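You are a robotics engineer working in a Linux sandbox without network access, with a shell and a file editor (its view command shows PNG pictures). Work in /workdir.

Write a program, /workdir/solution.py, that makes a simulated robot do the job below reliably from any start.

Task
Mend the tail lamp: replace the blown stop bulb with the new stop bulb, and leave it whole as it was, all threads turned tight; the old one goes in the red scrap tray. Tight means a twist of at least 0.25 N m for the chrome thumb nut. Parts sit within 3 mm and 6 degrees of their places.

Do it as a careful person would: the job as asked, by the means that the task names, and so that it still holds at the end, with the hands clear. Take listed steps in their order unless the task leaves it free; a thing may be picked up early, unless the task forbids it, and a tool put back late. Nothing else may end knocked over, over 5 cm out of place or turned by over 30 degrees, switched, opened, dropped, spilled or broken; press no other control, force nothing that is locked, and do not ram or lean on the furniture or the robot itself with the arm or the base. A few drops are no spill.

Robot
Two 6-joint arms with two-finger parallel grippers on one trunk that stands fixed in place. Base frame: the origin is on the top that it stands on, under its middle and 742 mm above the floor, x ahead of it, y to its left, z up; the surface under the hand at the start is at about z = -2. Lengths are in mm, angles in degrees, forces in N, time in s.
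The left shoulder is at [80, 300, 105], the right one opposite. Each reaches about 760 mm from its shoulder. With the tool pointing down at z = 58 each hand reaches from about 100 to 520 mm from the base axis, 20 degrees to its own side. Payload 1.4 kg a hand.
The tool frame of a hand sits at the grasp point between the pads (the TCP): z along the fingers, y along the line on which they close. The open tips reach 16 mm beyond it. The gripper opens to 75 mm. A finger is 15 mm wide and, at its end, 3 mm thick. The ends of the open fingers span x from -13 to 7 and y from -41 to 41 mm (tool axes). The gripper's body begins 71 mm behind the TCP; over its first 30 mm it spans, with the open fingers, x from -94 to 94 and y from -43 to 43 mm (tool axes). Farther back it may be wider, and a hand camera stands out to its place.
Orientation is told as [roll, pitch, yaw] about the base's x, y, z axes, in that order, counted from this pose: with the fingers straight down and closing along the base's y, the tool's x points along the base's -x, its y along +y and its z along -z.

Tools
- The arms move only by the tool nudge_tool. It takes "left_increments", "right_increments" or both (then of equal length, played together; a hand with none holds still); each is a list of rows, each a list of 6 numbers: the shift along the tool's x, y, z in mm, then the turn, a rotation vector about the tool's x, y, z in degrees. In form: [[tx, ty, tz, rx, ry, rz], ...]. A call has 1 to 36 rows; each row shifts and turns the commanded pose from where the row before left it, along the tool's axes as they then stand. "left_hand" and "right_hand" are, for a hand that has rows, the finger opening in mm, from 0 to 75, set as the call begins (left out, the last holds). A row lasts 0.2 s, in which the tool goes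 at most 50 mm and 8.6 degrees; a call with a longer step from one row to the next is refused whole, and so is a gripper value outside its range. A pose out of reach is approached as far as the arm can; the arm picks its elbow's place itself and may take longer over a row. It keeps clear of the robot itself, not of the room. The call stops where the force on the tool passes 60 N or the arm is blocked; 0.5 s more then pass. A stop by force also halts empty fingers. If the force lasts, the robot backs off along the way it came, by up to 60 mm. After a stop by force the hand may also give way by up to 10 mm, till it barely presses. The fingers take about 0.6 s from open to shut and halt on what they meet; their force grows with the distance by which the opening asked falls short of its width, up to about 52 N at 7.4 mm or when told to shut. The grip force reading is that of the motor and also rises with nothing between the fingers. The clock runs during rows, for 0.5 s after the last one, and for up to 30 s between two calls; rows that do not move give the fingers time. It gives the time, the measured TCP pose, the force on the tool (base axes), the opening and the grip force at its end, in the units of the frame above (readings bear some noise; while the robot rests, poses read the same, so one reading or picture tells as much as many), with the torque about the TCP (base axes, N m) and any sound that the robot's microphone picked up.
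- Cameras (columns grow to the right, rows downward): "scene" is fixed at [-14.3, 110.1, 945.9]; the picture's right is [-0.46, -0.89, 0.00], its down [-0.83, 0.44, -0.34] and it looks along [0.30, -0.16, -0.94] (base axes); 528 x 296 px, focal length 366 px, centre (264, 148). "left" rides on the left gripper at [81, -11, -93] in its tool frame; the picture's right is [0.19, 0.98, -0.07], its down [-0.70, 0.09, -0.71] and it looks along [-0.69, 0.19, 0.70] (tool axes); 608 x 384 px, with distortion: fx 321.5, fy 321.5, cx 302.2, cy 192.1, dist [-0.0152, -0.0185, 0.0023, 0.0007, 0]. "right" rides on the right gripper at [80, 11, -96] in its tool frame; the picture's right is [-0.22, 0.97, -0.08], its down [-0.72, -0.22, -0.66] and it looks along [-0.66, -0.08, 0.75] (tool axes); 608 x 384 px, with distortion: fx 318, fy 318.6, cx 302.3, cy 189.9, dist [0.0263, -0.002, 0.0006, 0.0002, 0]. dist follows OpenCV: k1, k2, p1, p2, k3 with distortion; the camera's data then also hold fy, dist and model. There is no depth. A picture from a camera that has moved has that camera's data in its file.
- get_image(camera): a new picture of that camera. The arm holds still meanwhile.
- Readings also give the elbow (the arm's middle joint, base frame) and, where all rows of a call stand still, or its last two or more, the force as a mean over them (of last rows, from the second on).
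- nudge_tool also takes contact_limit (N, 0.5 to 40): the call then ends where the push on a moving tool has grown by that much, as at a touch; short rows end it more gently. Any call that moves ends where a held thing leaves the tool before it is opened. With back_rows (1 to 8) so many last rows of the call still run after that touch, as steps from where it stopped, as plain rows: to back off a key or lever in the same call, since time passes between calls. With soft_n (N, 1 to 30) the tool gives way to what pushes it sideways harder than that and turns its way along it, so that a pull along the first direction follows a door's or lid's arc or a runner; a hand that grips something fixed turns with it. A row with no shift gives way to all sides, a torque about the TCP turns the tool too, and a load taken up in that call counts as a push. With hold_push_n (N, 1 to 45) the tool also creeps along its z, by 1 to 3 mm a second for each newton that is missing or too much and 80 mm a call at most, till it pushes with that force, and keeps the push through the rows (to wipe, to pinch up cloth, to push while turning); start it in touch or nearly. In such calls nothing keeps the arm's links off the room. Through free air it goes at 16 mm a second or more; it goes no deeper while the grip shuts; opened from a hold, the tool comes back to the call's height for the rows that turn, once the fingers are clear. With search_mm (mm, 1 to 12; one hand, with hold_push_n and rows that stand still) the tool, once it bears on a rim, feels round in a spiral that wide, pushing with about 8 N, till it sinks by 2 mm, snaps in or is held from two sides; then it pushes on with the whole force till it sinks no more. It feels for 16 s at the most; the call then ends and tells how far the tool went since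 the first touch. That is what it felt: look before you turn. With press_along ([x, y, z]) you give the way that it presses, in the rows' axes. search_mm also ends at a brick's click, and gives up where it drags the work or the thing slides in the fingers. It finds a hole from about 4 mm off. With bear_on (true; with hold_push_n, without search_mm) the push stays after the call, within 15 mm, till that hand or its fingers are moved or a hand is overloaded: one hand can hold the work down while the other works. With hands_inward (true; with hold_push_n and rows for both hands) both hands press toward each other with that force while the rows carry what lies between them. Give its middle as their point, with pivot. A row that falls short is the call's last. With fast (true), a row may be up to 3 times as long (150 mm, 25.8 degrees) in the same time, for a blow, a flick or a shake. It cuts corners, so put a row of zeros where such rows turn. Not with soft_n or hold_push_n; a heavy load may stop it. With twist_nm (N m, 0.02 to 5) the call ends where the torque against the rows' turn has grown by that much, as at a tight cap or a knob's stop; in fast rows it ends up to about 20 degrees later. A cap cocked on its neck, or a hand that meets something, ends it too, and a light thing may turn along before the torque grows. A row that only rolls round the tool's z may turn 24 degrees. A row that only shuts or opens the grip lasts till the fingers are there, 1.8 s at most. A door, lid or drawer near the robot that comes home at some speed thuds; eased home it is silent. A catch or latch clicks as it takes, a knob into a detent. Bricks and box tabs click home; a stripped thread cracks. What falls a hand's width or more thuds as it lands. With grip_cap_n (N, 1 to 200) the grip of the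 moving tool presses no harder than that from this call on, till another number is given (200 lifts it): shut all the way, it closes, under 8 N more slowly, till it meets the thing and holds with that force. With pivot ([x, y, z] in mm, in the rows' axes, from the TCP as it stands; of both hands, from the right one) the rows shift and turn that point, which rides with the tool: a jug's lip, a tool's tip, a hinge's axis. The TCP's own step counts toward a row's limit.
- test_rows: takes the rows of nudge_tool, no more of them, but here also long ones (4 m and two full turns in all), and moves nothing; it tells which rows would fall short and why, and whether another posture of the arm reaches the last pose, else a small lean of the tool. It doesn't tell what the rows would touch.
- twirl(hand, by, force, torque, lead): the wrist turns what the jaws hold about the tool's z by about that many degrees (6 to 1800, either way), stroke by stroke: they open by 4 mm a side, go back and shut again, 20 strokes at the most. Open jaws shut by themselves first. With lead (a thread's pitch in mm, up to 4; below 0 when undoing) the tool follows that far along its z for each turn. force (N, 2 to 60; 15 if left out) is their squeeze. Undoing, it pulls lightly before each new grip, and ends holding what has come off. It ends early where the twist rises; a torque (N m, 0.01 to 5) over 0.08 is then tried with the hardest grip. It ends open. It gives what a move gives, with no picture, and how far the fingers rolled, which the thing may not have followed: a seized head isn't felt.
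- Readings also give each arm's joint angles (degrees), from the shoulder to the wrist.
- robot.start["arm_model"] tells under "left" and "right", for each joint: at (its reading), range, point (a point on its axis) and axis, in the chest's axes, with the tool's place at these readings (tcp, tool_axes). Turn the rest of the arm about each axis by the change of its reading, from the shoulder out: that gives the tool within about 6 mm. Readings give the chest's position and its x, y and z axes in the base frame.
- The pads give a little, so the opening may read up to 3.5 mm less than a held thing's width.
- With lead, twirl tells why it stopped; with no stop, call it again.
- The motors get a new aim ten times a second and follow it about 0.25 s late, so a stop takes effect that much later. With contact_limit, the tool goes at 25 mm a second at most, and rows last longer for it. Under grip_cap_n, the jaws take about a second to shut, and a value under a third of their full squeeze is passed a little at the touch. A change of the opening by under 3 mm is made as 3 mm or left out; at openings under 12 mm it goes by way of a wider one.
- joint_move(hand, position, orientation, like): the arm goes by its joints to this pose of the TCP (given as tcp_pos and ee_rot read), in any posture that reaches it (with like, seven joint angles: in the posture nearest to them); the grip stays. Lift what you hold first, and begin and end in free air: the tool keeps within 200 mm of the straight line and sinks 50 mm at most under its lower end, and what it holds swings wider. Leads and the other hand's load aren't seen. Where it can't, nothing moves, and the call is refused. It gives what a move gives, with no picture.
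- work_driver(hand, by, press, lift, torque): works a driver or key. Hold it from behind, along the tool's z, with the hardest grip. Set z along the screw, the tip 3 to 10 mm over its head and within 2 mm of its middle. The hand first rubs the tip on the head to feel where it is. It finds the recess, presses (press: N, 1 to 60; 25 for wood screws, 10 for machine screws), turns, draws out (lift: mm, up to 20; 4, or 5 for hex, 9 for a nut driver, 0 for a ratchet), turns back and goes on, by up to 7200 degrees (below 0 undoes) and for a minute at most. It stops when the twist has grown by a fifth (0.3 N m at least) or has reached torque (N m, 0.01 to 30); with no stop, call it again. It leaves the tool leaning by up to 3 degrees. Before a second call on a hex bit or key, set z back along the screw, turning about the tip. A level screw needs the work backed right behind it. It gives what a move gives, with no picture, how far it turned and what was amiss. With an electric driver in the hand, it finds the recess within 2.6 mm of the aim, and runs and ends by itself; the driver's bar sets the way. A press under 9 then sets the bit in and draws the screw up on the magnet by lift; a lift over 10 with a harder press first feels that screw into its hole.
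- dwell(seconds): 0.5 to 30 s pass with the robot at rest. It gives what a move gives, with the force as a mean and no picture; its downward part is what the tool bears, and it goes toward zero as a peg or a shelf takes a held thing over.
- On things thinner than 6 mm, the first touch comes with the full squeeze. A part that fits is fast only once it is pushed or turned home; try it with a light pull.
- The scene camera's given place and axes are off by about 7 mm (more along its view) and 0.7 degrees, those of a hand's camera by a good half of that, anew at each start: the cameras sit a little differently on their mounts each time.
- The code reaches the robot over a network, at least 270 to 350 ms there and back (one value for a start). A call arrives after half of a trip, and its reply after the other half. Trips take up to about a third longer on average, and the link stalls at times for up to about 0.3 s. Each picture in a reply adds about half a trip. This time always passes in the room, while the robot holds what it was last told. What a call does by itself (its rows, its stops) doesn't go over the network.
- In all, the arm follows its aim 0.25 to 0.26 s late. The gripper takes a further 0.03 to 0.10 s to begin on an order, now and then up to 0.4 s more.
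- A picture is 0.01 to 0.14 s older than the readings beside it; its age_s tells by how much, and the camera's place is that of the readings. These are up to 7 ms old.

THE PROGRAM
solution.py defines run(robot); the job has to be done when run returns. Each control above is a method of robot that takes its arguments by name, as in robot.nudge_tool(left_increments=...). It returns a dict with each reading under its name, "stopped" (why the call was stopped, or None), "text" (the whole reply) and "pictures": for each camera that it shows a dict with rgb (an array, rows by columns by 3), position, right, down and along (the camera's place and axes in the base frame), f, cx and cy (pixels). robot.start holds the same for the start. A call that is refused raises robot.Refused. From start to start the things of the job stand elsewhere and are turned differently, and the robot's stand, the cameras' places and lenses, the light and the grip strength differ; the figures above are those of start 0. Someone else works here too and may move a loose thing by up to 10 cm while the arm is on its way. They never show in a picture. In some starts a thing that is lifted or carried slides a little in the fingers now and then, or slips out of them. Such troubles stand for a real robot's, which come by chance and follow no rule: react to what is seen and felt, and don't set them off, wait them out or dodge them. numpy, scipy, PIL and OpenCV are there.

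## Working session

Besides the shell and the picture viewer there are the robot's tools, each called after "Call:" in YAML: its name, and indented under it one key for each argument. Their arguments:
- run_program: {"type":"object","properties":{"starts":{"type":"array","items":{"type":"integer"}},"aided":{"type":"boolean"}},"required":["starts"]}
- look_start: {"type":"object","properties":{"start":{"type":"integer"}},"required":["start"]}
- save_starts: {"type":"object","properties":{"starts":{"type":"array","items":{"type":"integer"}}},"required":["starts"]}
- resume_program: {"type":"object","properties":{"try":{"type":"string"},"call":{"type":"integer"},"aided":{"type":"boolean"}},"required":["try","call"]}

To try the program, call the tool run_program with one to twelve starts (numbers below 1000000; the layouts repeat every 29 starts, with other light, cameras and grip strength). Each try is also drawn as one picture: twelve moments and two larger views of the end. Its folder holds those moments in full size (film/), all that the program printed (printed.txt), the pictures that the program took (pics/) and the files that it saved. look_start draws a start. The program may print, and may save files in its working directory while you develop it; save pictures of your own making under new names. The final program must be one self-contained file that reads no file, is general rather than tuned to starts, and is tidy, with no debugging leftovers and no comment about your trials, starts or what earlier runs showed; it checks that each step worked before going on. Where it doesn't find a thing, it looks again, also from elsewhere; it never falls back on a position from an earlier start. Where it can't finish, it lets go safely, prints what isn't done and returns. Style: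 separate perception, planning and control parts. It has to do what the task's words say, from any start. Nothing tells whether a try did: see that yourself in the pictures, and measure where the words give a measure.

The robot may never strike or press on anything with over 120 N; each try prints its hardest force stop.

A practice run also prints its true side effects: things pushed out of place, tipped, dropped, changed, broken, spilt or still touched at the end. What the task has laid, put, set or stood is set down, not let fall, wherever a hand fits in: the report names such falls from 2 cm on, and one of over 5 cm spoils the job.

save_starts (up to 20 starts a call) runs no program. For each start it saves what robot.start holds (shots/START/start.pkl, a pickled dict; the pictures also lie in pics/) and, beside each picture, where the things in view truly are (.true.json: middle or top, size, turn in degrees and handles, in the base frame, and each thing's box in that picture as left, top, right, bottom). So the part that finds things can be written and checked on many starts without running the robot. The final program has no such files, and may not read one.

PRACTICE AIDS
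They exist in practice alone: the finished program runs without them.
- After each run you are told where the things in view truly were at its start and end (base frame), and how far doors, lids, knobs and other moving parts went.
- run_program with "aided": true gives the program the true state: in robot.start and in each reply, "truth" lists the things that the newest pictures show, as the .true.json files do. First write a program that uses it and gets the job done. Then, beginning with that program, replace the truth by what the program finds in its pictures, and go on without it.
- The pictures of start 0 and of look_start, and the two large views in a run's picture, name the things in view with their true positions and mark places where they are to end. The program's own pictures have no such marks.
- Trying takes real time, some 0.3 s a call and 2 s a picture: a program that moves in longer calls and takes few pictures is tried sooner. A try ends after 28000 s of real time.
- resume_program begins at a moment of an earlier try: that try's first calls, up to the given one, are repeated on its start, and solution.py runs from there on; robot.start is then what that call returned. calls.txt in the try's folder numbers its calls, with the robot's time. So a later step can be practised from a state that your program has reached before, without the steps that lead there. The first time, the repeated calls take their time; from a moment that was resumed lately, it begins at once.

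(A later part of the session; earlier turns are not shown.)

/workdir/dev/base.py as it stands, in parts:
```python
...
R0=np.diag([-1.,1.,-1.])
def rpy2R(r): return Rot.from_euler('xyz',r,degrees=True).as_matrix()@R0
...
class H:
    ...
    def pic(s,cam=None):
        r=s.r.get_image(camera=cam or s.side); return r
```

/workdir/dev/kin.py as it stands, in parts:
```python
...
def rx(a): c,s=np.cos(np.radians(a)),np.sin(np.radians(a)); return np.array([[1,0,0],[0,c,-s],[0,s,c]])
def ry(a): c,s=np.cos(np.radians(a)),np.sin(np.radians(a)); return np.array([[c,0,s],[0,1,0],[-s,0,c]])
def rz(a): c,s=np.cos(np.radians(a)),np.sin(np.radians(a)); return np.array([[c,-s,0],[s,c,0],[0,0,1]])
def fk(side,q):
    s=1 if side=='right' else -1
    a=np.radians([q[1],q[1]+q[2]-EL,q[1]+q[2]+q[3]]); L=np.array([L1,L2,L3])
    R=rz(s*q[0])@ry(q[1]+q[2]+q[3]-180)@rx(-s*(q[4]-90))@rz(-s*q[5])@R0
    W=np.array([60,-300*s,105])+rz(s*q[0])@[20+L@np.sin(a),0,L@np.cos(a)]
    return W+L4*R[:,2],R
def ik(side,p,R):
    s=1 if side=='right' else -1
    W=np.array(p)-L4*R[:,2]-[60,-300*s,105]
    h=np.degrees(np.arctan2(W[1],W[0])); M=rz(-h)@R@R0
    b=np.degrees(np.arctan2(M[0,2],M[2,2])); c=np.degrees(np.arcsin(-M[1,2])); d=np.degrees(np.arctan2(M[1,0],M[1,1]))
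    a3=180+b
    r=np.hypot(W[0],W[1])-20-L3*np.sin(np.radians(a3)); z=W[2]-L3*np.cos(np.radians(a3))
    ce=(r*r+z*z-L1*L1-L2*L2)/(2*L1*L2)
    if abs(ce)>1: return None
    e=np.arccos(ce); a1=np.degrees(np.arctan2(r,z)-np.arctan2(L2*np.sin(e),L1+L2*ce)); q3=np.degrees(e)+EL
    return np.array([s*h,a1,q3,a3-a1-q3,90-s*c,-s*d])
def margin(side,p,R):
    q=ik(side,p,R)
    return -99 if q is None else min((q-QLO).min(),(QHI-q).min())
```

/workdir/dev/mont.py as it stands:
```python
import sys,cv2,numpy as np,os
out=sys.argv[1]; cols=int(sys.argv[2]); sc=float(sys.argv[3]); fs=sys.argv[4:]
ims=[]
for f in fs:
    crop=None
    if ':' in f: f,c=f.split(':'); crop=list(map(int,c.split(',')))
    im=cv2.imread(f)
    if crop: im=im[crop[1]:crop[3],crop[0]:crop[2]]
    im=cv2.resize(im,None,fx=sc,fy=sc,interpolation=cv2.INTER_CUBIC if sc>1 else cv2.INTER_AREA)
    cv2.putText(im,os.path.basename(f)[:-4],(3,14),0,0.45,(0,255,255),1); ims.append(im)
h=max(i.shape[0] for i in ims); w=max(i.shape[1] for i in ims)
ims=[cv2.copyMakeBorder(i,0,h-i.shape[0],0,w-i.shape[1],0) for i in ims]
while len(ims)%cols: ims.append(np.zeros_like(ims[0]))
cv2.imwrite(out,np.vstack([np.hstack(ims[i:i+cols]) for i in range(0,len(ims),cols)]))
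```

View /workdir/dev/m.png

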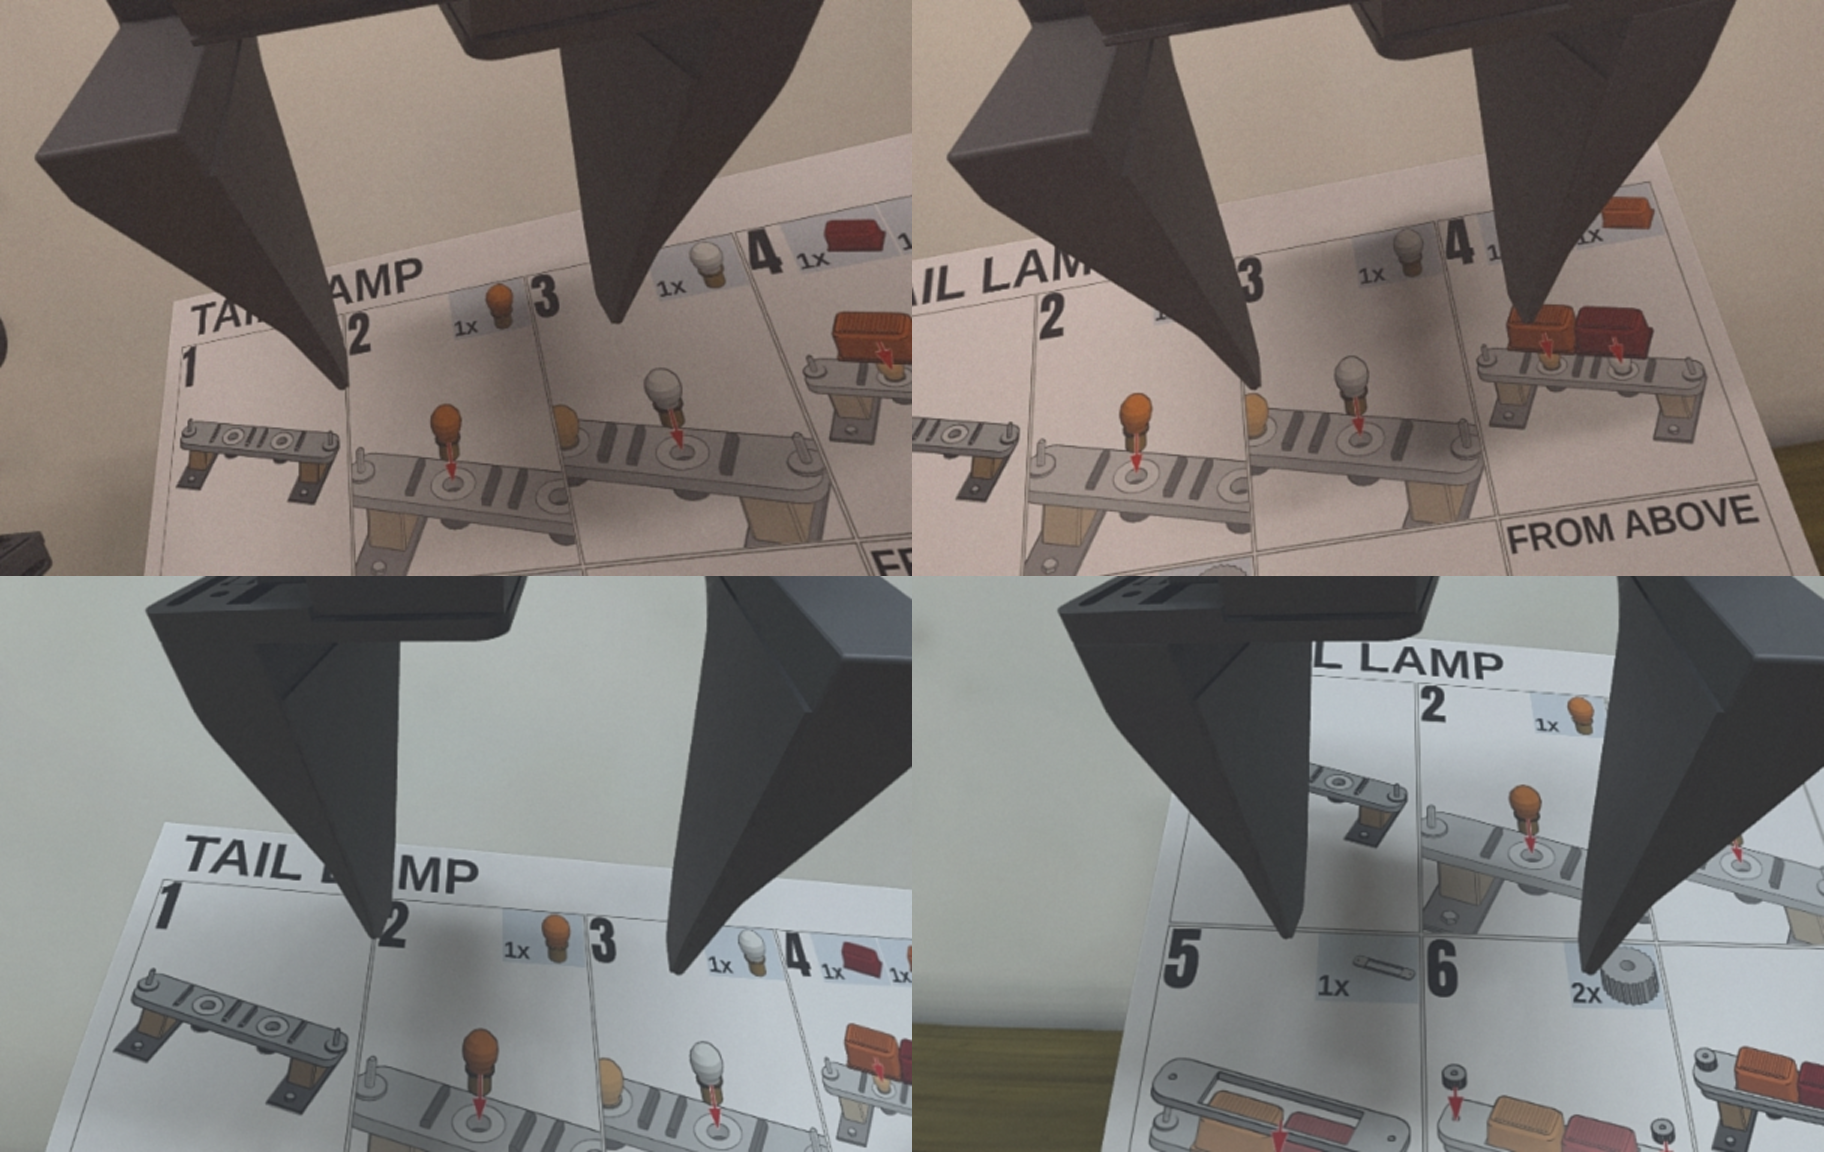

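View /workdir/dev/m2.png

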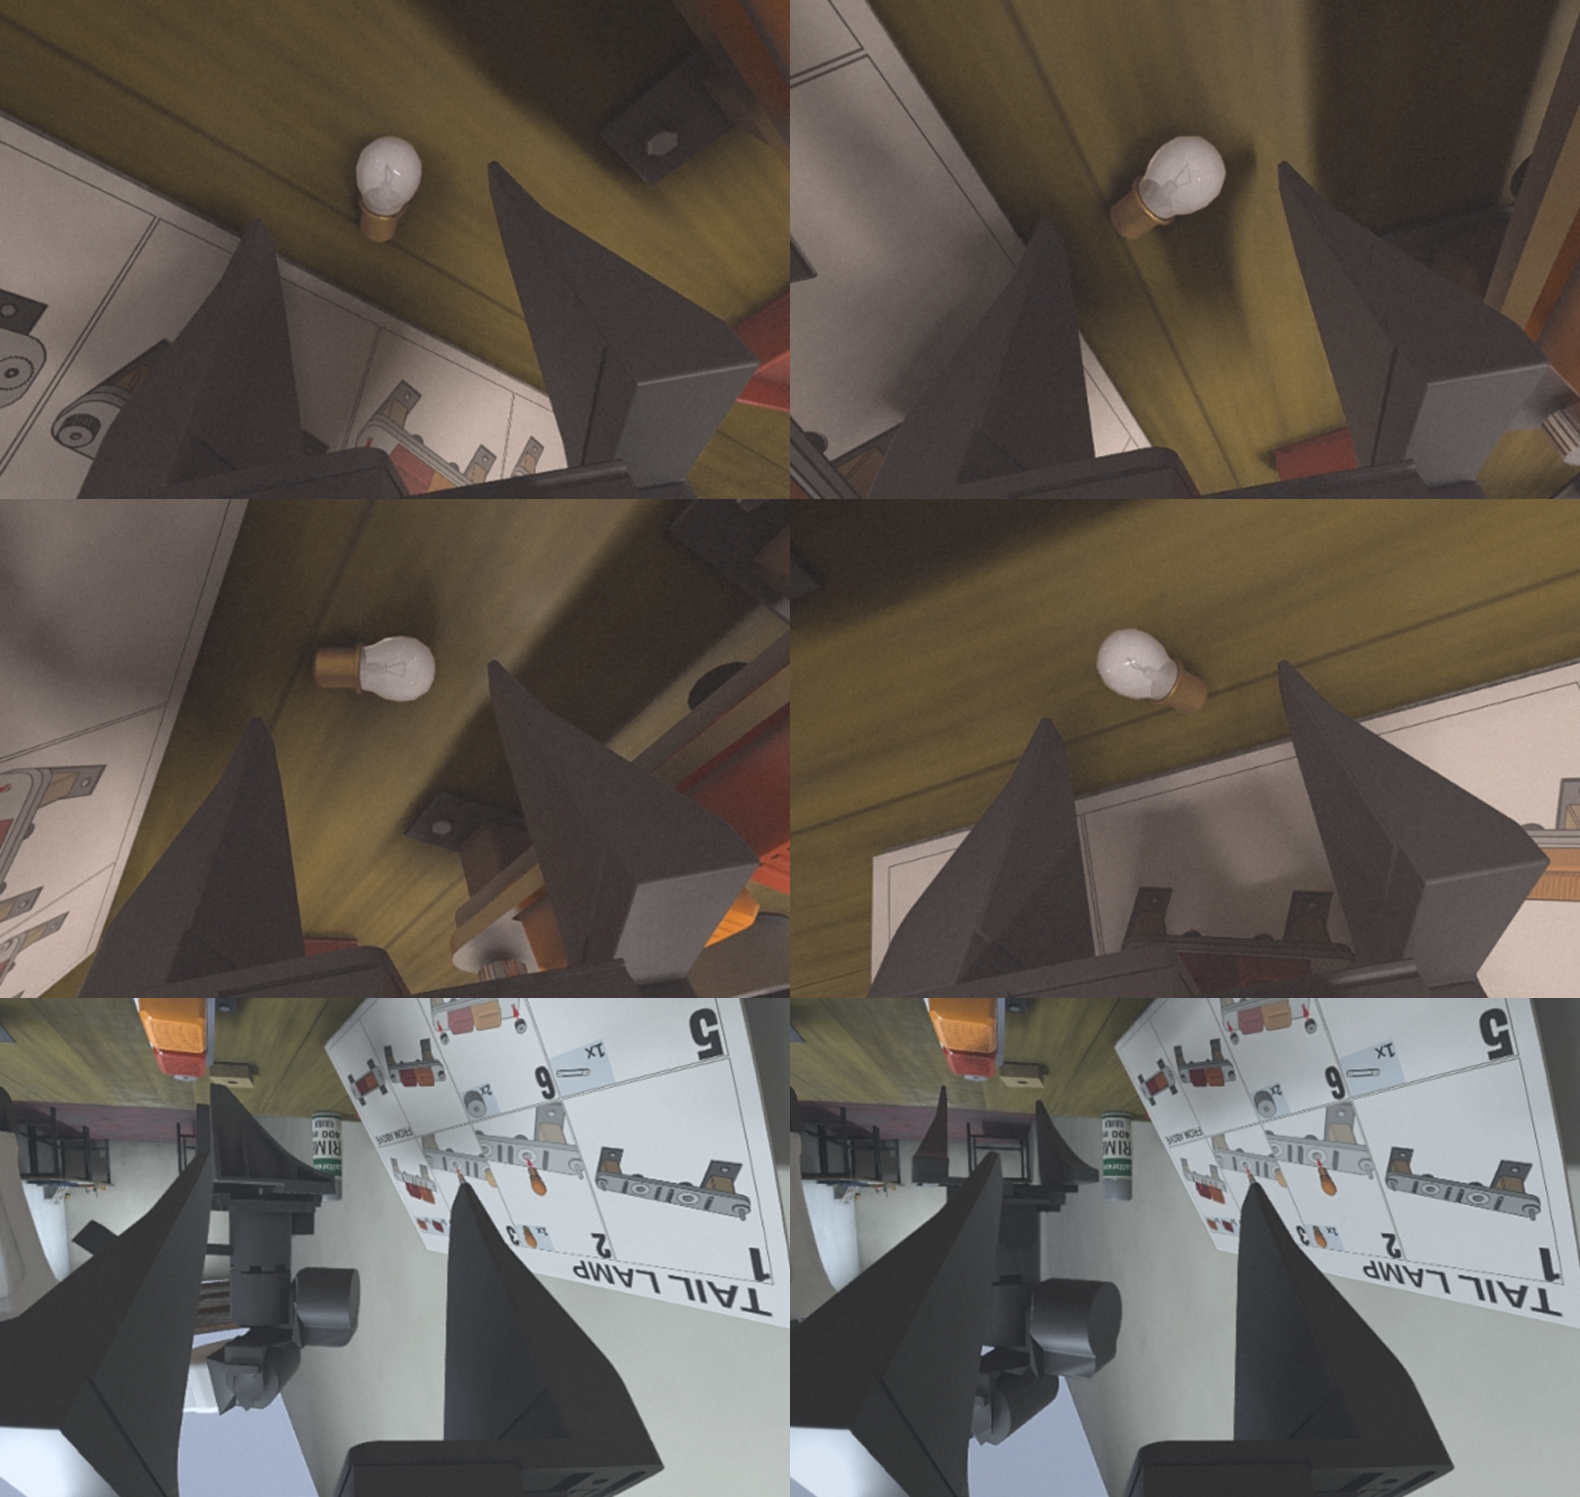

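```bash
cd /workdir; sed -i 's/^L1,L2,L3,L4,EL=.*/L1,L2,L3,EL=264.04,252.2,74.0,13.77\nTOFF=np.array([44.,0,166.3])/; s/W+L4\*R\[:,2\]/W+R@TOFF/; s/-L4\*R\[:,2\]/-R@TOFF/' dev/kin.py
cat > dev/base2.py <<'EOF'
class Log:
    def __init__(s,robot):
        s._r=robot; s.start=robot.start; s.Refused=robot.Refused; s.items=[]; s._add('start',{},robot.start); s.last=dict(robot.start)
    def _add(s,name,kw,rep):
        d={k:v for k,v in rep.items() if k!='pictures'}
        d['pictures']={c:{**{k:v for k,v in p.items() if k!='rgb'},'png':cv2.imencode('.png',np.ascontiguousarray(p['rgb'][...,::-1]))[1].tobytes()} for c,p in rep.get('pictures',{}).items()}
        with open('log.pkl','ab') as f: pickle.dump((name,kw,d),f)
    def note(s,**kw):
        with open('log.pkl','ab') as f: pickle.dump(('note',kw,{'pictures':{}}),f)
    def __getattr__(s,name):
        def call(**kw):
            rep=getattr(s._r,name)(**kw); s._add(name,kw,rep); s.last.update(rep); return rep
        return call
STD=('tcp_pos','ee_rot','_force','_torque','gripper_width','joint angles','elbow','chest','time_s','joints allow')
def extra(rep): return ' / '.join(l for l in rep['text'].split('\n') if not any(k in l.split(':')[0] for k in STD))
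class A(H):
    def __init__(s,robot,side):
        s.r=robot; s.side=side; s.cp=s.p; s.cR=s.R
    @property
    def last(s): return s.r.last
    def nudge(s,rows,hand=None,**kw):
        kw[s.side+'_increments']=rows
        if hand is not None: kw[s.side+'_hand']=hand
        rep=s.r.nudge_tool(**kw)
        for r in rows:
            s.cp=s.cp+s.cR@r[:3]; s.cR=s.cR@Rot.from_rotvec(r[3:],degrees=True).as_matrix()
        if rep['stopped'] or 'reach' in rep['text'] or 'hold_push_n' in kw: s.sync()
        if extra(rep): print('   >>',extra(rep))
        return rep
    def sync(s): s.cp=s.p; s.cR=s.R
    def go(s,p,R,step=30,**kw):
        if np.shape(R)==(3,): R=rpy2R(R)
        rows=s.rows(s.cp,s.cR,np.array(p,float),R,step)
        for i in range(0,len(rows),36): rep=s.nudge(rows[i:i+36],**kw)
        return rep
    def ok(s,p,R):
        rv=Rot.from_matrix(s.cR.T@R).as_rotvec()
        return min(margin(s.side,s.cp+(np.array(p)-s.cp)*t,s.cR@Rot.from_rotvec(rv*t).as_matrix()) for t in np.linspace(0.05,1,20))>1.5
def things(rep):
    T={}
    for t in rep['truth']: T.setdefault(t['name'],[]).append(t)
    return T
EOF
cat > dev/e3.py <<'EOF'
def run(robot):
    robot=Log(robot); T=things(robot.start); rng=np.random.default_rng(1)
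    sur=T['chrome lamp surround'][0]; c=np.array(sur['centre']); ax=rz(sur['yaw'])[:,0]
    lf=T['tail lamp leaflet'][0]; ln=rz(lf['yaw']+90)[:,0]; front=np.array(lf['centre'])@ln-lf['size'][1]/2
    for side in ['right','left']:
        a=A(robot,side); home=a.cp.copy(); sg=1 if side=='right' else -1
        park=np.array([220,-300*sg,150.]); a.go(park,[0,0,0])
        n=0;tries=0
        while n<22 and tries<20000:
            tries+=1
            tgt=c+ax*rng.uniform(-110,110)
            h=np.degrees(np.arctan2(tgt[1]+300*sg,tgt[0]-60))
            R=rz(h)@ry(rng.uniform(-25,5))@rx(rng.uniform(-12,12))@rz(rng.uniform(-110,110))@R0
            p=tgt+[0,0,rng.uniform(75,130)]+R[:,0]*rng.uniform(0,90)
            if p[2]<c[2]+75: continue
            W=p-R@TOFF
            if min(np.hypot(*W[:2]),np.hypot(*(p+R@[100,0,-100])[:2]))<150: continue
            if max((x@ln-front-0.7*x[2]) for x in [p,p+R@[-94,0,-71],p+R@[100,0,-90]])>-50: continue
            if not a.ok(p,R): continue
            a.go(p,R,hand=[75,50,25,0,75,75][n%6]); a.nudge([[0]*6]*2); robot.note(side=side,cp=a.cp,cR=a.cR); a.pic(); n+=1
            if n%5==0:
                for d in [[0,8,0,0,0,4],[0,-8,0,0,0,-4]]:
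                    a.go(p+R@d[:3],R@rz(d[5])); a.go(p,R); robot.note(side=side,cp=a.cp,cR=a.cR); a.pic()
        try: robot.joint_move(hand=side,position=[150.,-450.*sg,150.],orientation=[0,0,-50.*sg])
        except Exception as e: print(e); return
EOF
cat dev/base.py dev/kin.py dev/base2.py dev/e3.py > solution.py
```

```text
(no output)
```

Call:
run_program:
  starts: [0,4,9]
  aided: true

```text
start 0: the program ran to its end; ended at 254 s after 184 calls; force stops 0; side effects: none; picture: runs/005_start0/film.png
truly, at the start (base frame, mm): amber tail lens middle [274.0, -56.0, 64.0], turned -83.0 degrees; red tail lens middle [283.0, -133.0, 64.0], turned -83.0 degrees; chrome lamp surround middle [279.0, -95.0, 53.0], turned -83.0 degrees; new stop bulb middle [393.0, -65.0, 8.0], turned 97.0 degrees; chrome thumb nut middle [266.0, 16.0, 65.0], turned -83.0 degrees; chrome thumb nut middle [292.0, -205.0, 67.0], turned -56.0 degrees; red scrap tray inside top [293.0, 202.0, 2.0], turned -66.0 degrees; spares block middle [375.0, -409.0, 9.0], turned -71.0 degrees; red scrap tray middle [293.0, 202.0, 11.0], turned -66.0 degrees; bearing grease tub middle [500.0, 569.0, 42.0], turned -101.0 degrees; tail lamp leaflet middle [550.0, -3.0, 141.0], turned -86.0 degrees; primer aerosol middle [636.0, -671.0, 104.0], turned -141.0 degrees
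truly, at the end (base frame, mm): amber tail lens middle [274.0, -56.0, 64.0], turned -83.0 degrees; red tail lens middle [283.0, -133.0, 64.0], turned -83.0 degrees; chrome lamp surround middle [279.0, -95.0, 53.0], turned -83.0 degrees; new stop bulb middle [393.0, -65.0, 8.0], turned 97.0 degrees; chrome thumb nut middle [266.0, 16.0, 65.0], turned -83.0 degrees; chrome thumb nut middle [292.0, -205.0, 67.0], turned -56.0 degrees; red scrap tray inside top [293.0, 202.0, 2.0], turned -66.0 degrees; spares block middle [375.0, -409.0, 9.0], turned -71.0 degrees; red scrap tray middle [293.0, 202.0, 11.0], turned -66.0 degrees; bearing grease tub middle [500.0, 569.0, 42.0], turned -101.0 degrees
36]
   >> left_mean force: [0.1, 0.14, -0.13] / right_mean force: [-1.59, -0.68, -0.97]
   >> left_mean force: [-0.19, -0.32, 0.35] / right_mean force: [-0.27, 0.59, -0.28]
   >> left_mean force: [0.08, -0.15, 0.2] / right_mean force: [-1.25, -2.25, -1.37]
   >> left_mean force: [0.03, 0.07, 0.45] / right_mean force: [-0.11, -0.66, -0.9]
   >> left_mean force: [0.11, -0.06, -0.16] / right_mean force: [1.13, 1.29, 0.96]
   >> left_mean force: [-0.05, -0.03, 0.0] / right_mean force: [-0.81, -2.18, -1.36]
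   >> left_mean force: [0.27, -0.3, 0.08] / right_mean force: [-0.52, -2.03, -1.29]
   >> left_mean force: [-0.23, -0.23, 0.0] / right_mean force: [0.41, 1.72, 1.06]
   >> left_mean force: [-0.84, 1.72, -1.23] / right_mean force: [0.34, 0.42, -1.35]
   >> left_mean force: [-0.54, 0.49, 0.39] / right_mean force: [0.17, 0.66, -1.25]
   >> left_mean force: [1.51, -1.07, 0.73] / right_mean force: [0.27, 0.66, -1.38]
   >> left_mean force: [-1.1, 2.82, -1.58] / right_mean force: [-0.1, 0.61, -1.24]
   >> left_mean force: [1.33, -2.38, 0.98] / right_mean force: [0.05, 0.73, -1.18]
   >> left_mean force: [-0.8, 1.7, -0.54] / right_mean force: [0.3, 0.52, -1.02]
   >> left_mean force: [1.61, -2.17, 0.95] / right_mean force: [0.08, 0.19, -1.08]
   >> left_mean force: [-1.12, 2.34, -1.22] / right_mean force: [0.18, 0.47, -0.83]
   >> left_mean force: [-0.06, 1.58, -0.27] / right_mean force: [0.37, 0.45, -1.22]
   >> left_mean force: [1.0, -2.5, 1.25] / right_mean force: [-0.06, 0.04, -1.09]
   >> left_mean force: [-0.08, 1.13, 0.39] / right_mean force: [0.17, 0.48, -0.85]
   >> left_mean force: [-0.73, 1.5, -0.73] / right_mean force: [0.0, 0.38, -1.27]
   >> left_mean force: [0.96, -1.41, 0.61] / right_mean force: [0.08, 0.39, -0.94]
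   >> left_mean force: [-2.53, 2.82, -2.08] / right_mean force: [0.38, 0.18, -0.77]
   >> left_mean force: [-1.33, 4.61, -2.65] / right_mean force: [0.15, 0.4, -1.07]
   >> left_mean force: [1.24, -1.82, 0.8] / right_mean force: [0.35, 0.14, -1.13]
   >> left_mean force: [1.49, -2.48, 1.39] / right_mean force: [0.31, 0.42, -0.89]
   >> left_mean force: [0.54, -2.29, 0.28] / right_mean force: [0.2, 0.37, -1.1]
   >> left_mean force: [0.79, -1.79, 0.53] / right_mean force: [0.08, 0.42, -0.82]
   >> left_mean force: [0.77, -0.98, 0.02] / right_mean force: [0.23, 0.13, -1.25]
   >> left_mean force: [-1.19, 2.96, -1.82] / right_mean force: [-0.13, 0.42, -0.97]
   >> left_mean force: [1.42, -2.18, 0.99] / right_mean force: [-0.02, 0.35, -1.06]

start 4: the program ran to its end; ended at 241 s after 184 calls; force stops 0; side effects: none; picture: runs/005_start4/film.png
truly, at the start (base frame, mm): amber tail lens middle [242.0, 6.0, 64.0], turned -86.0 degrees; red tail lens middle [247.0, -72.0, 64.0], turned -86.0 degrees; chrome lamp surround middle [245.0, -33.0, 53.0], turned -86.0 degrees; new stop bulb middle [362.0, 7.0, 6.0], turned 34.0 degrees; chrome thumb nut middle [237.0, 80.0, 66.0], turned -154.0 degrees; chrome thumb nut middle [252.0, -147.0, 64.0], turned -86.0 degrees; red scrap tray inside top [251.0, 179.0, 0.0], turned -109.0 degrees; red scrap tray middle [251.0, 179.0, 9.0], turned -109.0 degrees; tail lamp leaflet middle [497.0, -83.0, 122.0], turned -90.0 degrees; insulating tape roll middle [595.0, -515.0, 6.0], turned -85.0 degrees; bearing grease tub middle [553.0, 624.0, 37.0], turned -78.0 degrees; primer aerosol middle [578.0, -627.0, 88.0], turned -94.0 degrees
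truly, at the end (base frame, mm): amber tail lens middle [242.0, 6.0, 64.0], turned -86.0 degrees; red tail lens middle [247.0, -72.0, 64.0], turned -86.0 degrees; chrome lamp surround middle [245.0, -33.0, 53.0], turned -86.0 degrees; new stop bulb middle [362.0, 7.0, 6.0], turned 34.0 degrees; chrome thumb nut middle [237.0, 80.0, 66.0], turned -154.0 degrees; chrome thumb nut middle [252.0, -147.0, 64.0], turned -86.0 degrees; red scrap tray inside top [251.0, 179.0, 0.0], turned -109.0 degrees; spares block middle [223.0, -373.0, 8.0], turned -118.0 degrees; red scrap tray middle [251.0, 179.0, 9.0], turned -109.0 degrees
.25, 1.01]
   >> left_mean force: [-0.15, -0.08, -0.13] / right_mean force: [-0.7, -2.3, -1.13]
   >> left_mean force: [-0.11, -0.25, 0.3] / right_mean force: [-0.75, -1.83, -0.88]
   >> left_mean force: [0.17, 0.11, -0.14] / right_mean force: [1.31, 0.94, 1.06]
   >> left_mean force: [-0.28, 0.05, -0.19] / right_mean force: [-1.18, -2.41, -1.65]
   >> left_mean force: [0.15, 0.07, 0.09] / right_mean force: [-0.4, -1.63, -1.17]
   >> left_mean force: [-0.08, 0.24, 0.07] / right_mean force: [0.47, 1.98, 1.0]
   >> left_mean force: [-0.04, 0.12, -0.05] / right_mean force: [1.2, 1.2, 1.11]
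   >> left_mean force: [0.13, -0.18, -0.18] / right_mean force: [-0.89, -2.76, -1.34]
   >> left_mean force: [-0.78, 1.7, -1.36] / right_mean force: [1.62, -1.2, 0.81]
   >> left_mean force: [-0.82, 0.35, -0.27] / right_mean force: [1.47, -1.17, 0.94]
   >> left_mean force: [1.49, -1.06, 0.91] / right_mean force: [1.48, -1.03, 1.02]
   >> left_mean force: [-1.96, 3.26, -1.56] / right_mean force: [1.58, -1.31, 1.11]
   >> left_mean force: [2.32, -2.27, 0.97] / right_mean force: [1.3, -1.31, 0.73]
   >> left_mean force: [1.57, -1.64, 1.36] / right_mean force: [1.61, -1.14, 1.03]
   >> left_mean force: [-1.59, 4.07, -2.05] / right_mean force: [1.57, -1.3, 1.13]
   >> left_mean force: [0.72, -2.02, 1.35] / right_mean force: [1.34, -1.03, 1.05]
   >> left_mean force: [0.39, -0.19, 1.13] / right_mean force: [1.38, -1.15, 0.96]
   >> left_mean force: [-0.54, 0.34, -0.27] / right_mean force: [1.4, -1.26, 0.86]
   >> left_mean force: [1.15, -1.94, 1.26] / right_mean force: [1.54, -1.57, 0.87]
   >> left_mean force: [-1.83, 1.49, -1.51] / right_mean force: [1.46, -1.19, 1.23]
   >> left_mean force: [1.85, -1.52, 1.12] / right_mean force: [1.66, -1.36, 1.02]
   >> left_mean force: [-1.81, 1.89, -1.13] / right_mean force: [1.5, -0.89, 0.99]
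   >> left_mean force: [-1.62, 2.83, -1.3] / right_mean force: [1.29, -1.29, 1.5]
   >> left_mean force: [2.18, -2.66, 0.9] / right_mean force: [1.45, -1.31, 1.16]
   >> left_mean force: [1.4, -2.68, 0.97] / right_mean force: [1.59, -0.99, 1.2]
   >> left_mean force: [0.8, -1.31, -0.12] / right_mean force: [1.29, -1.44, 0.85]
   >> left_mean force: [0.9, -2.43, 1.2] / right_mean force: [1.41, -1.25, 1.4]
   >> left_mean force: [1.49, -1.8, 1.21] / right_mean force: [1.59, -1.28, 1.04]
   >> left_mean force: [-1.57, 3.42, -2.37] / right_mean force: [1.63, -1.36, 1.35]
   >> left_mean force: [0.44, -1.96, 1.16] / right_mean force: [1.33, -1.23, 1.12]

start 9: the program ran to its end; ended at 240 s after 184 calls; force stops 0; side effects: none; picture: runs/005_start9/film.png
truly, at the start (base frame, mm): amber tail lens middle [285.0, 39.0, 63.0], turned -91.0 degrees; red tail lens middle [284.0, -38.0, 63.0], turned -91.0 degrees; chrome lamp surround middle [284.0, 1.0, 52.0], turned -91.0 degrees; new stop bulb middle [170.0, 34.0, 7.0], turned -149.0 degrees; chrome thumb nut middle [287.0, 112.0, 64.0], turned 93.0 degrees; chrome thumb nut middle [282.0, -111.0, 63.0], turned -91.0 degrees; red scrap tray inside top [336.0, 306.0, 0.0], turned -71.0 degrees; red scrap tray middle [336.0, 306.0, 9.0], turned -71.0 degrees; spares block middle [298.0, -353.0, 8.0], turned -45.0 degrees; tail lamp leaflet middle [551.0, -127.0, 124.0], turned -82.0 degrees; insulating tape roll middle [570.0, -464.0, 6.0], turned 101.0 degrees; primer aerosol middle [600.0, -592.0, 95.0], turned -51.0 degrees; bearing grease tub middle [578.0, 612.0, 39.0], turned -46.0 degrees
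truly, at the end (base frame, mm): amber tail lens middle [285.0, 39.0, 63.0], turned -91.0 degrees; red tail lens middle [284.0, -38.0, 63.0], turned -91.0 degrees; chrome lamp surround middle [284.0, 1.0, 52.0], turned -91.0 degrees; new stop bulb middle [170.0, 34.0, 7.0], turned -149.0 degrees; chrome thumb nut middle [287.0, 112.0, 64.0], turned 93.0 degrees; chrome thumb nut middle [282.0, -111.0, 63.0], turned -91.0 degrees; red scrap tray inside top [336.0, 306.0, 0.0], turned -71.0 degrees; spares block middle [298.0, -353.0, 8.0], turned -45.0 degrees; red scrap tray middle [336.0, 306.0, 9.0], turned -71.0 degrees; insulating tape roll middle [570.0, -464.0, 6.0], turned 101.0 degrees
: [0.12, 0.77, -0.05]
   >> left_mean force: [0.18, 0.2, 0.12] / right_mean force: [-2.14, -3.36, -1.88]
   >> left_mean force: [0.28, -0.11, -0.07] / right_mean force: [-1.17, -3.3, -2.1]
   >> left_mean force: [0.09, -0.08, -0.17] / right_mean force: [0.92, 2.41, 1.19]
   >> left_mean force: [-0.08, -0.22, 0.25] / right_mean force: [0.9, 1.3, 0.97]
   >> left_mean force: [-0.01, 0.07, 0.54] / right_mean force: [-1.62, -3.43, -1.77]
   >> left_mean force: [0.35, 0.1, -0.24] / right_mean force: [1.45, 3.36, 1.32]
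   >> left_mean force: [-0.13, -0.04, 0.15] / right_mean force: [2.36, 1.98, 0.81]
   >> left_mean force: [0.12, -0.13, -0.12] / right_mean force: [0.84, 0.96, 1.11]
   >> left_mean force: [-1.41, 1.84, -1.35] / right_mean force: [1.23, -1.74, 1.18]
   >> left_mean force: [0.16, 0.57, -0.1] / right_mean force: [0.94, -1.75, 1.1]
   >> left_mean force: [-1.8, 2.76, -1.67] / right_mean force: [0.78, -1.51, 1.12]
   >> left_mean force: [1.64, -1.82, 1.43] / right_mean force: [1.2, -1.64, 1.14]
   >> left_mean force: [-1.74, 2.76, -1.35] / right_mean force: [1.25, -1.48, 1.14]
   >> left_mean force: [1.38, -1.18, 0.67] / right_mean force: [1.2, -1.52, 1.36]
   >> left_mean force: [0.81, 0.02, 0.53] / right_mean force: [1.15, -1.39, 0.93]
   >> left_mean force: [-1.72, 3.75, -1.78] / right_mean force: [1.0, -1.68, 1.29]
   >> left_mean force: [0.63, -1.6, 1.28] / right_mean force: [1.3, -1.42, 0.91]
   >> left_mean force: [-0.08, 0.56, 0.73] / right_mean force: [1.05, -1.73, 0.87]
   >> left_mean force: [-1.59, 1.11, -1.59] / right_mean force: [1.15, -1.7, 0.87]
   >> left_mean force: [1.4, -1.58, 1.12] / right_mean force: [1.19, -1.81, 0.86]
   >> left_mean force: [-2.18, 1.1, -1.55] / right_mean force: [1.1, -1.71, 0.94]
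   >> left_mean force: [1.86, -2.29, 1.23] / right_mean force: [1.0, -1.51, 1.4]
   >> left_mean force: [2.0, -1.31, 1.24] / right_mean force: [0.98, -1.69, 1.26]
   >> left_mean force: [-2.29, 1.67, -1.59] / right_mean force: [0.94, -1.48, 1.17]
   >> left_mean force: [-1.49, 2.47, -1.63] / right_mean force: [1.19, -1.84, 1.17]
   >> left_mean force: [1.83, -1.59, 0.39] / right_mean force: [1.37, -1.28, 1.11]
   >> left_mean force: [1.66, -2.55, 1.15] / right_mean force: [0.91, -1.52, 0.97]
   >> left_mean force: [1.06, -1.5, -0.29] / right_mean force: [1.12, -1.49, 0.81]
   >> left_mean force: [1.16, -1.95, 1.63] / right_mean force: [1.2, -1.54, 1.24]
   >> left_mean force: [0.98, -0.06, 0.73] / right_mean force: [0.62, -1.9, 0.9]
```

```bash
cd /workdir; ls runs/005_start0; cat > dev/lg.py <<'EOF'
import pickle,numpy as np,cv2
np.set_printoptions(precision=2,suppress=True,linewidth=170)
def load(run):
    out=[]
    with open(f'/workdir/runs/{run}/log.pkl','rb') as f:
        while True:
            try: out.append(pickle.load(f))
            except (EOFError,pickle.UnpicklingError): break
    return out
def shots(run):
    last={};note={};out=[]
    for name,kw,d in load(run):
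        if name=='note': note=kw; continue
        last={**last,**d}
        for c,p in d['pictures'].items():
            p=dict(p); p['bgr']=cv2.imdecode(np.frombuffer(p.pop('png'),np.uint8),1); p['rgb']=p['bgr'][...,::-1]
            out.append(dict(cam=c,pic=p,rd=last,note=note,truth=d.get('truth')))
    return out
EOF
cat > dev/a1.py <<'EOF'
from lg import *
exec(open('/workdir/dev/base.py').read()); exec(open('/workdir/dev/kin.py').read())
S=shots('005_start0')
print(S[4]['truth'][0], S[4]['rd'].keys())
for s in S[3:33]:
    c=s['cam']; rd=s['rd']; p=np.array(rd[c+'_tcp_pos']); R=rpy2R(rd[c+'_ee_rot']); q=np.delete(rd[c+'_joint angles'],2)
    print(c,fk(c,q)[0]-p,'cmd',p-s['note']['cp'],ik(c,p,R)-ik(c,s['note']['cp'],s['note']['cR']),'cam',R.T@(s['pic']['position']-p))
EOF
cd dev; python3 a1.py; cd ..;P=runs/005_start0/pics; python3 dev/mont.py dev/m.png 4 0.7 $(ls $P/*.png | sed -n '4,8p;11,13p;34,37p')
```

```text
calls.txt
film
film.png
log.pkl
pics
printed.txt
solution.py
{'name': 'amber tail lens', 'centre': [274.0, -56.0, 64.0], 'size': [75.0, 50.0, 37.0], 'yaw': -83.0, 'tilt': 0, 'foot_top_z': [46.0, 82.0]} dict_keys(['stopped', 'text', 'time_s', 'left_tcp_pos', 'left_ee_rot', 'left_force', 'left_torque', 'left_gripper_width', 'left_finger_force', 'left_joint angles', 'left_elbow', 'right_tcp_pos', 'right_ee_rot', 'right_force', 'right_torque', 'right_gripper_width', 'right_finger_force', 'right_joint angles', 'right_elbow', 'chest position', 'chest axes', 'truth', 'arm_model', 'pictures', "right joints allow a turn about the tool's z of", 'left_mean force', 'right_mean force', 'taken'])
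right [-0.12 -0.06 -0.38] cmd [-1.16 -1.19 -1.38] [-0.15 -0.14  0.41 -0.11 -0.31  0.35] cam [ 80.76  10.87 -96.29]
right [-0.14 -0.01 -0.09] cmd [ 1.13  1.38 -1.4 ] [-0.02  0.89 -0.68  0.31 -0.13 -0.35] cam [ 80.91  11.09 -96.33]
right [-0.24 -0.01  0.17] cmd [ 1.71  1.03 -0.53] [ 0.37  0.45 -0.3  -0.2   0.46 -0.1 ] cam [ 80.8   11.25 -96.64]
right [ 0.09 -0.44  0.1 ] cmd [-0.71 -0.38 -0.7 ] [ 0.32  0.22 -0.09  0.24  0.54  0.49] cam [ 80.91  10.97 -96.36]
right [-0.01 -0.12 -0.48] cmd [ 1.55 -1.9   0.18] [-0.25 -0.27  0.28 -0.07  0.22 -0.22] cam [ 80.86  11.43 -96.1 ]
right [-0.13 -0.16 -0.25] cmd [ 2.45  0.7  -1.72] [-0.27  0.59 -0.41  0.12 -0.01  0.1 ] cam [ 80.82  11.31 -96.21]
right [ 0.18 -0.43 -0.  ] cmd [ 1.25 -1.8   1.78] [-0.3  -0.42  0.17 -0.05  0.02 -0.54] cam [ 81.18  11.01 -96.71]
right [-0.03  0.27  0.16] cmd [2.05 0.44 1.06] [-0.13  0.2  -0.36 -0.1   0.12  0.17] cam [ 80.84  11.45 -96.19]
right [0.05 0.03 0.07] cmd [-0.39 -0.41  0.24] [-0.22 -0.43  0.43 -0.41 -0.38  0.39] cam [ 80.69  11.26 -96.24]
right [-0.17  0.2   0.22] cmd [ 1.94 -1.05 -0.72] [-0.11  0.55 -0.5   0.34  0.51  0.51] cam [ 80.74  11.35 -96.06]
right [-0.22  0.08 -0.19] cmd [-0.45  0.17 -1.04] [-0.09  0.48 -0.39  0.51 -0.33 -0.05] cam [ 80.87  11.27 -96.42]
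right [-0.07 -0.29 -0.1 ] cmd [-2.8   0.56  0.89] [ 0.34 -0.7   0.66 -0.43 -0.16  0.52] cam [ 81.28  11.38 -96.3 ]
right [-0.09  0.12  0.16] cmd [-1.   -0.54  0.19] [-0.02 -0.01 -0.08  0.26 -0.2   0.39] cam [ 80.82  11.35 -96.32]
right [-0.19 -0.28 -0.  ] cmd [ 0.9   2.06 -1.01] [ 0.02  0.64 -0.57  0.18 -0.18 -0.38] cam [ 81.07  11.41 -96.3 ]
right [-0.27 -0.17  0.15] cmd [-0.06 -0.79  0.5 ] [-0.23 -0.37  0.29 -0.11 -0.43 -0.59] cam [ 81.14  11.25 -96.35]
right [ 0.02 -0.16 -0.28] cmd [ 1.12 -0.8  -0.68] [ 0.06  0.57 -0.45  0.3   0.4  -0.44] cam [ 80.87  11.18 -96.29]
right [-0.28 -0.24 -0.28] cmd [ 0.72 -0.42  0.04] [-0.56  0.37 -0.32  0.16 -0.58 -0.72] cam [ 80.88  11.18 -96.18]
right [-0.22 -0.15  0.12] cmd [ 0.8  -1.59 -2.86] [-0.24 -0.26  0.85 -0.7   0.28  0.08] cam [ 80.85  11.35 -96.59]
right [0.12 0.23 0.22] cmd [-1.52 -1.8  -1.01] [ 0.14 -0.65  0.87 -0.43  0.27 -0.6 ] cam [ 80.51  11.48 -96.48]
right [-0.1  -0.04  0.02] cmd [ 0.58  0.7  -1.81] [ 0.18  0.2   0.16 -0.31  0.32  0.44] cam [ 80.75  11.17 -96.51]
right [-0.22 -0.21 -0.06] cmd [ 0.58 -2.5  -2.71] [-0.29  0.02  0.61 -0.31  0.24 -0.54] cam [ 81.09  11.12 -96.43]
right [-0.07 -0.36 -0.01] cmd [ 1.2  -0.15  0.67] [ 0.18  0.16 -0.26 -0.02  0.38  0.18] cam [ 80.74  11.27 -96.72]
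right [ 0.21 -0.29  0.07] cmd [-4.   -2.39 -1.54] [-0.17 -0.78  1.08 -0.08 -0.76 -0.69] cam [ 80.86  11.28 -96.15]
right [ 0.12 -0.35 -0.12] cmd [ 0.29 -2.17 -0.72] [-0.14 -0.65  0.96 -0.68  0.35  0.18] cam [ 80.93  11.1  -96.54]
right [ 0.23 -0.13  0.27] cmd [-1.35  0.89 -1.61] [ 0.4   0.04  0.3  -0.04  0.13  0.46] cam [ 80.87  11.17 -96.1 ]
right [-0.15  0.18  0.01] cmd [-0.47 -2.09  1.07] [-0.38 -0.48  0.19  0.06 -0.37  0.26] cam [ 81.17  11.31 -96.52]
right [-0.15  0.12  0.2 ] cmd [-1.37 -1.79 -0.03] [-0.16 -0.46  0.42  0.04 -0.26  0.05] cam [ 80.61  11.38 -96.36]
right [-0.46  0.3  -0.02] cmd [ 1.83  0.61 -0.03] [-0.34  0.44 -0.53  0.23 -0.38 -0.71] cam [ 80.5   11.03 -96.43]
right [-0.19  0.07 -0.  ] cmd [-0.7  -0.63 -2.  ] [-0.11 -0.63  1.13 -0.88 -0.4  -0.51] cam [ 80.68  11.38 -96.53]
right [-0.13  0.06 -0.09] cmd [-0.41  0.45 -0.29] [ 0.27  0.46 -0.34  0.38  0.25  0.43] cam [ 80.73  11.2  -96.33]
```

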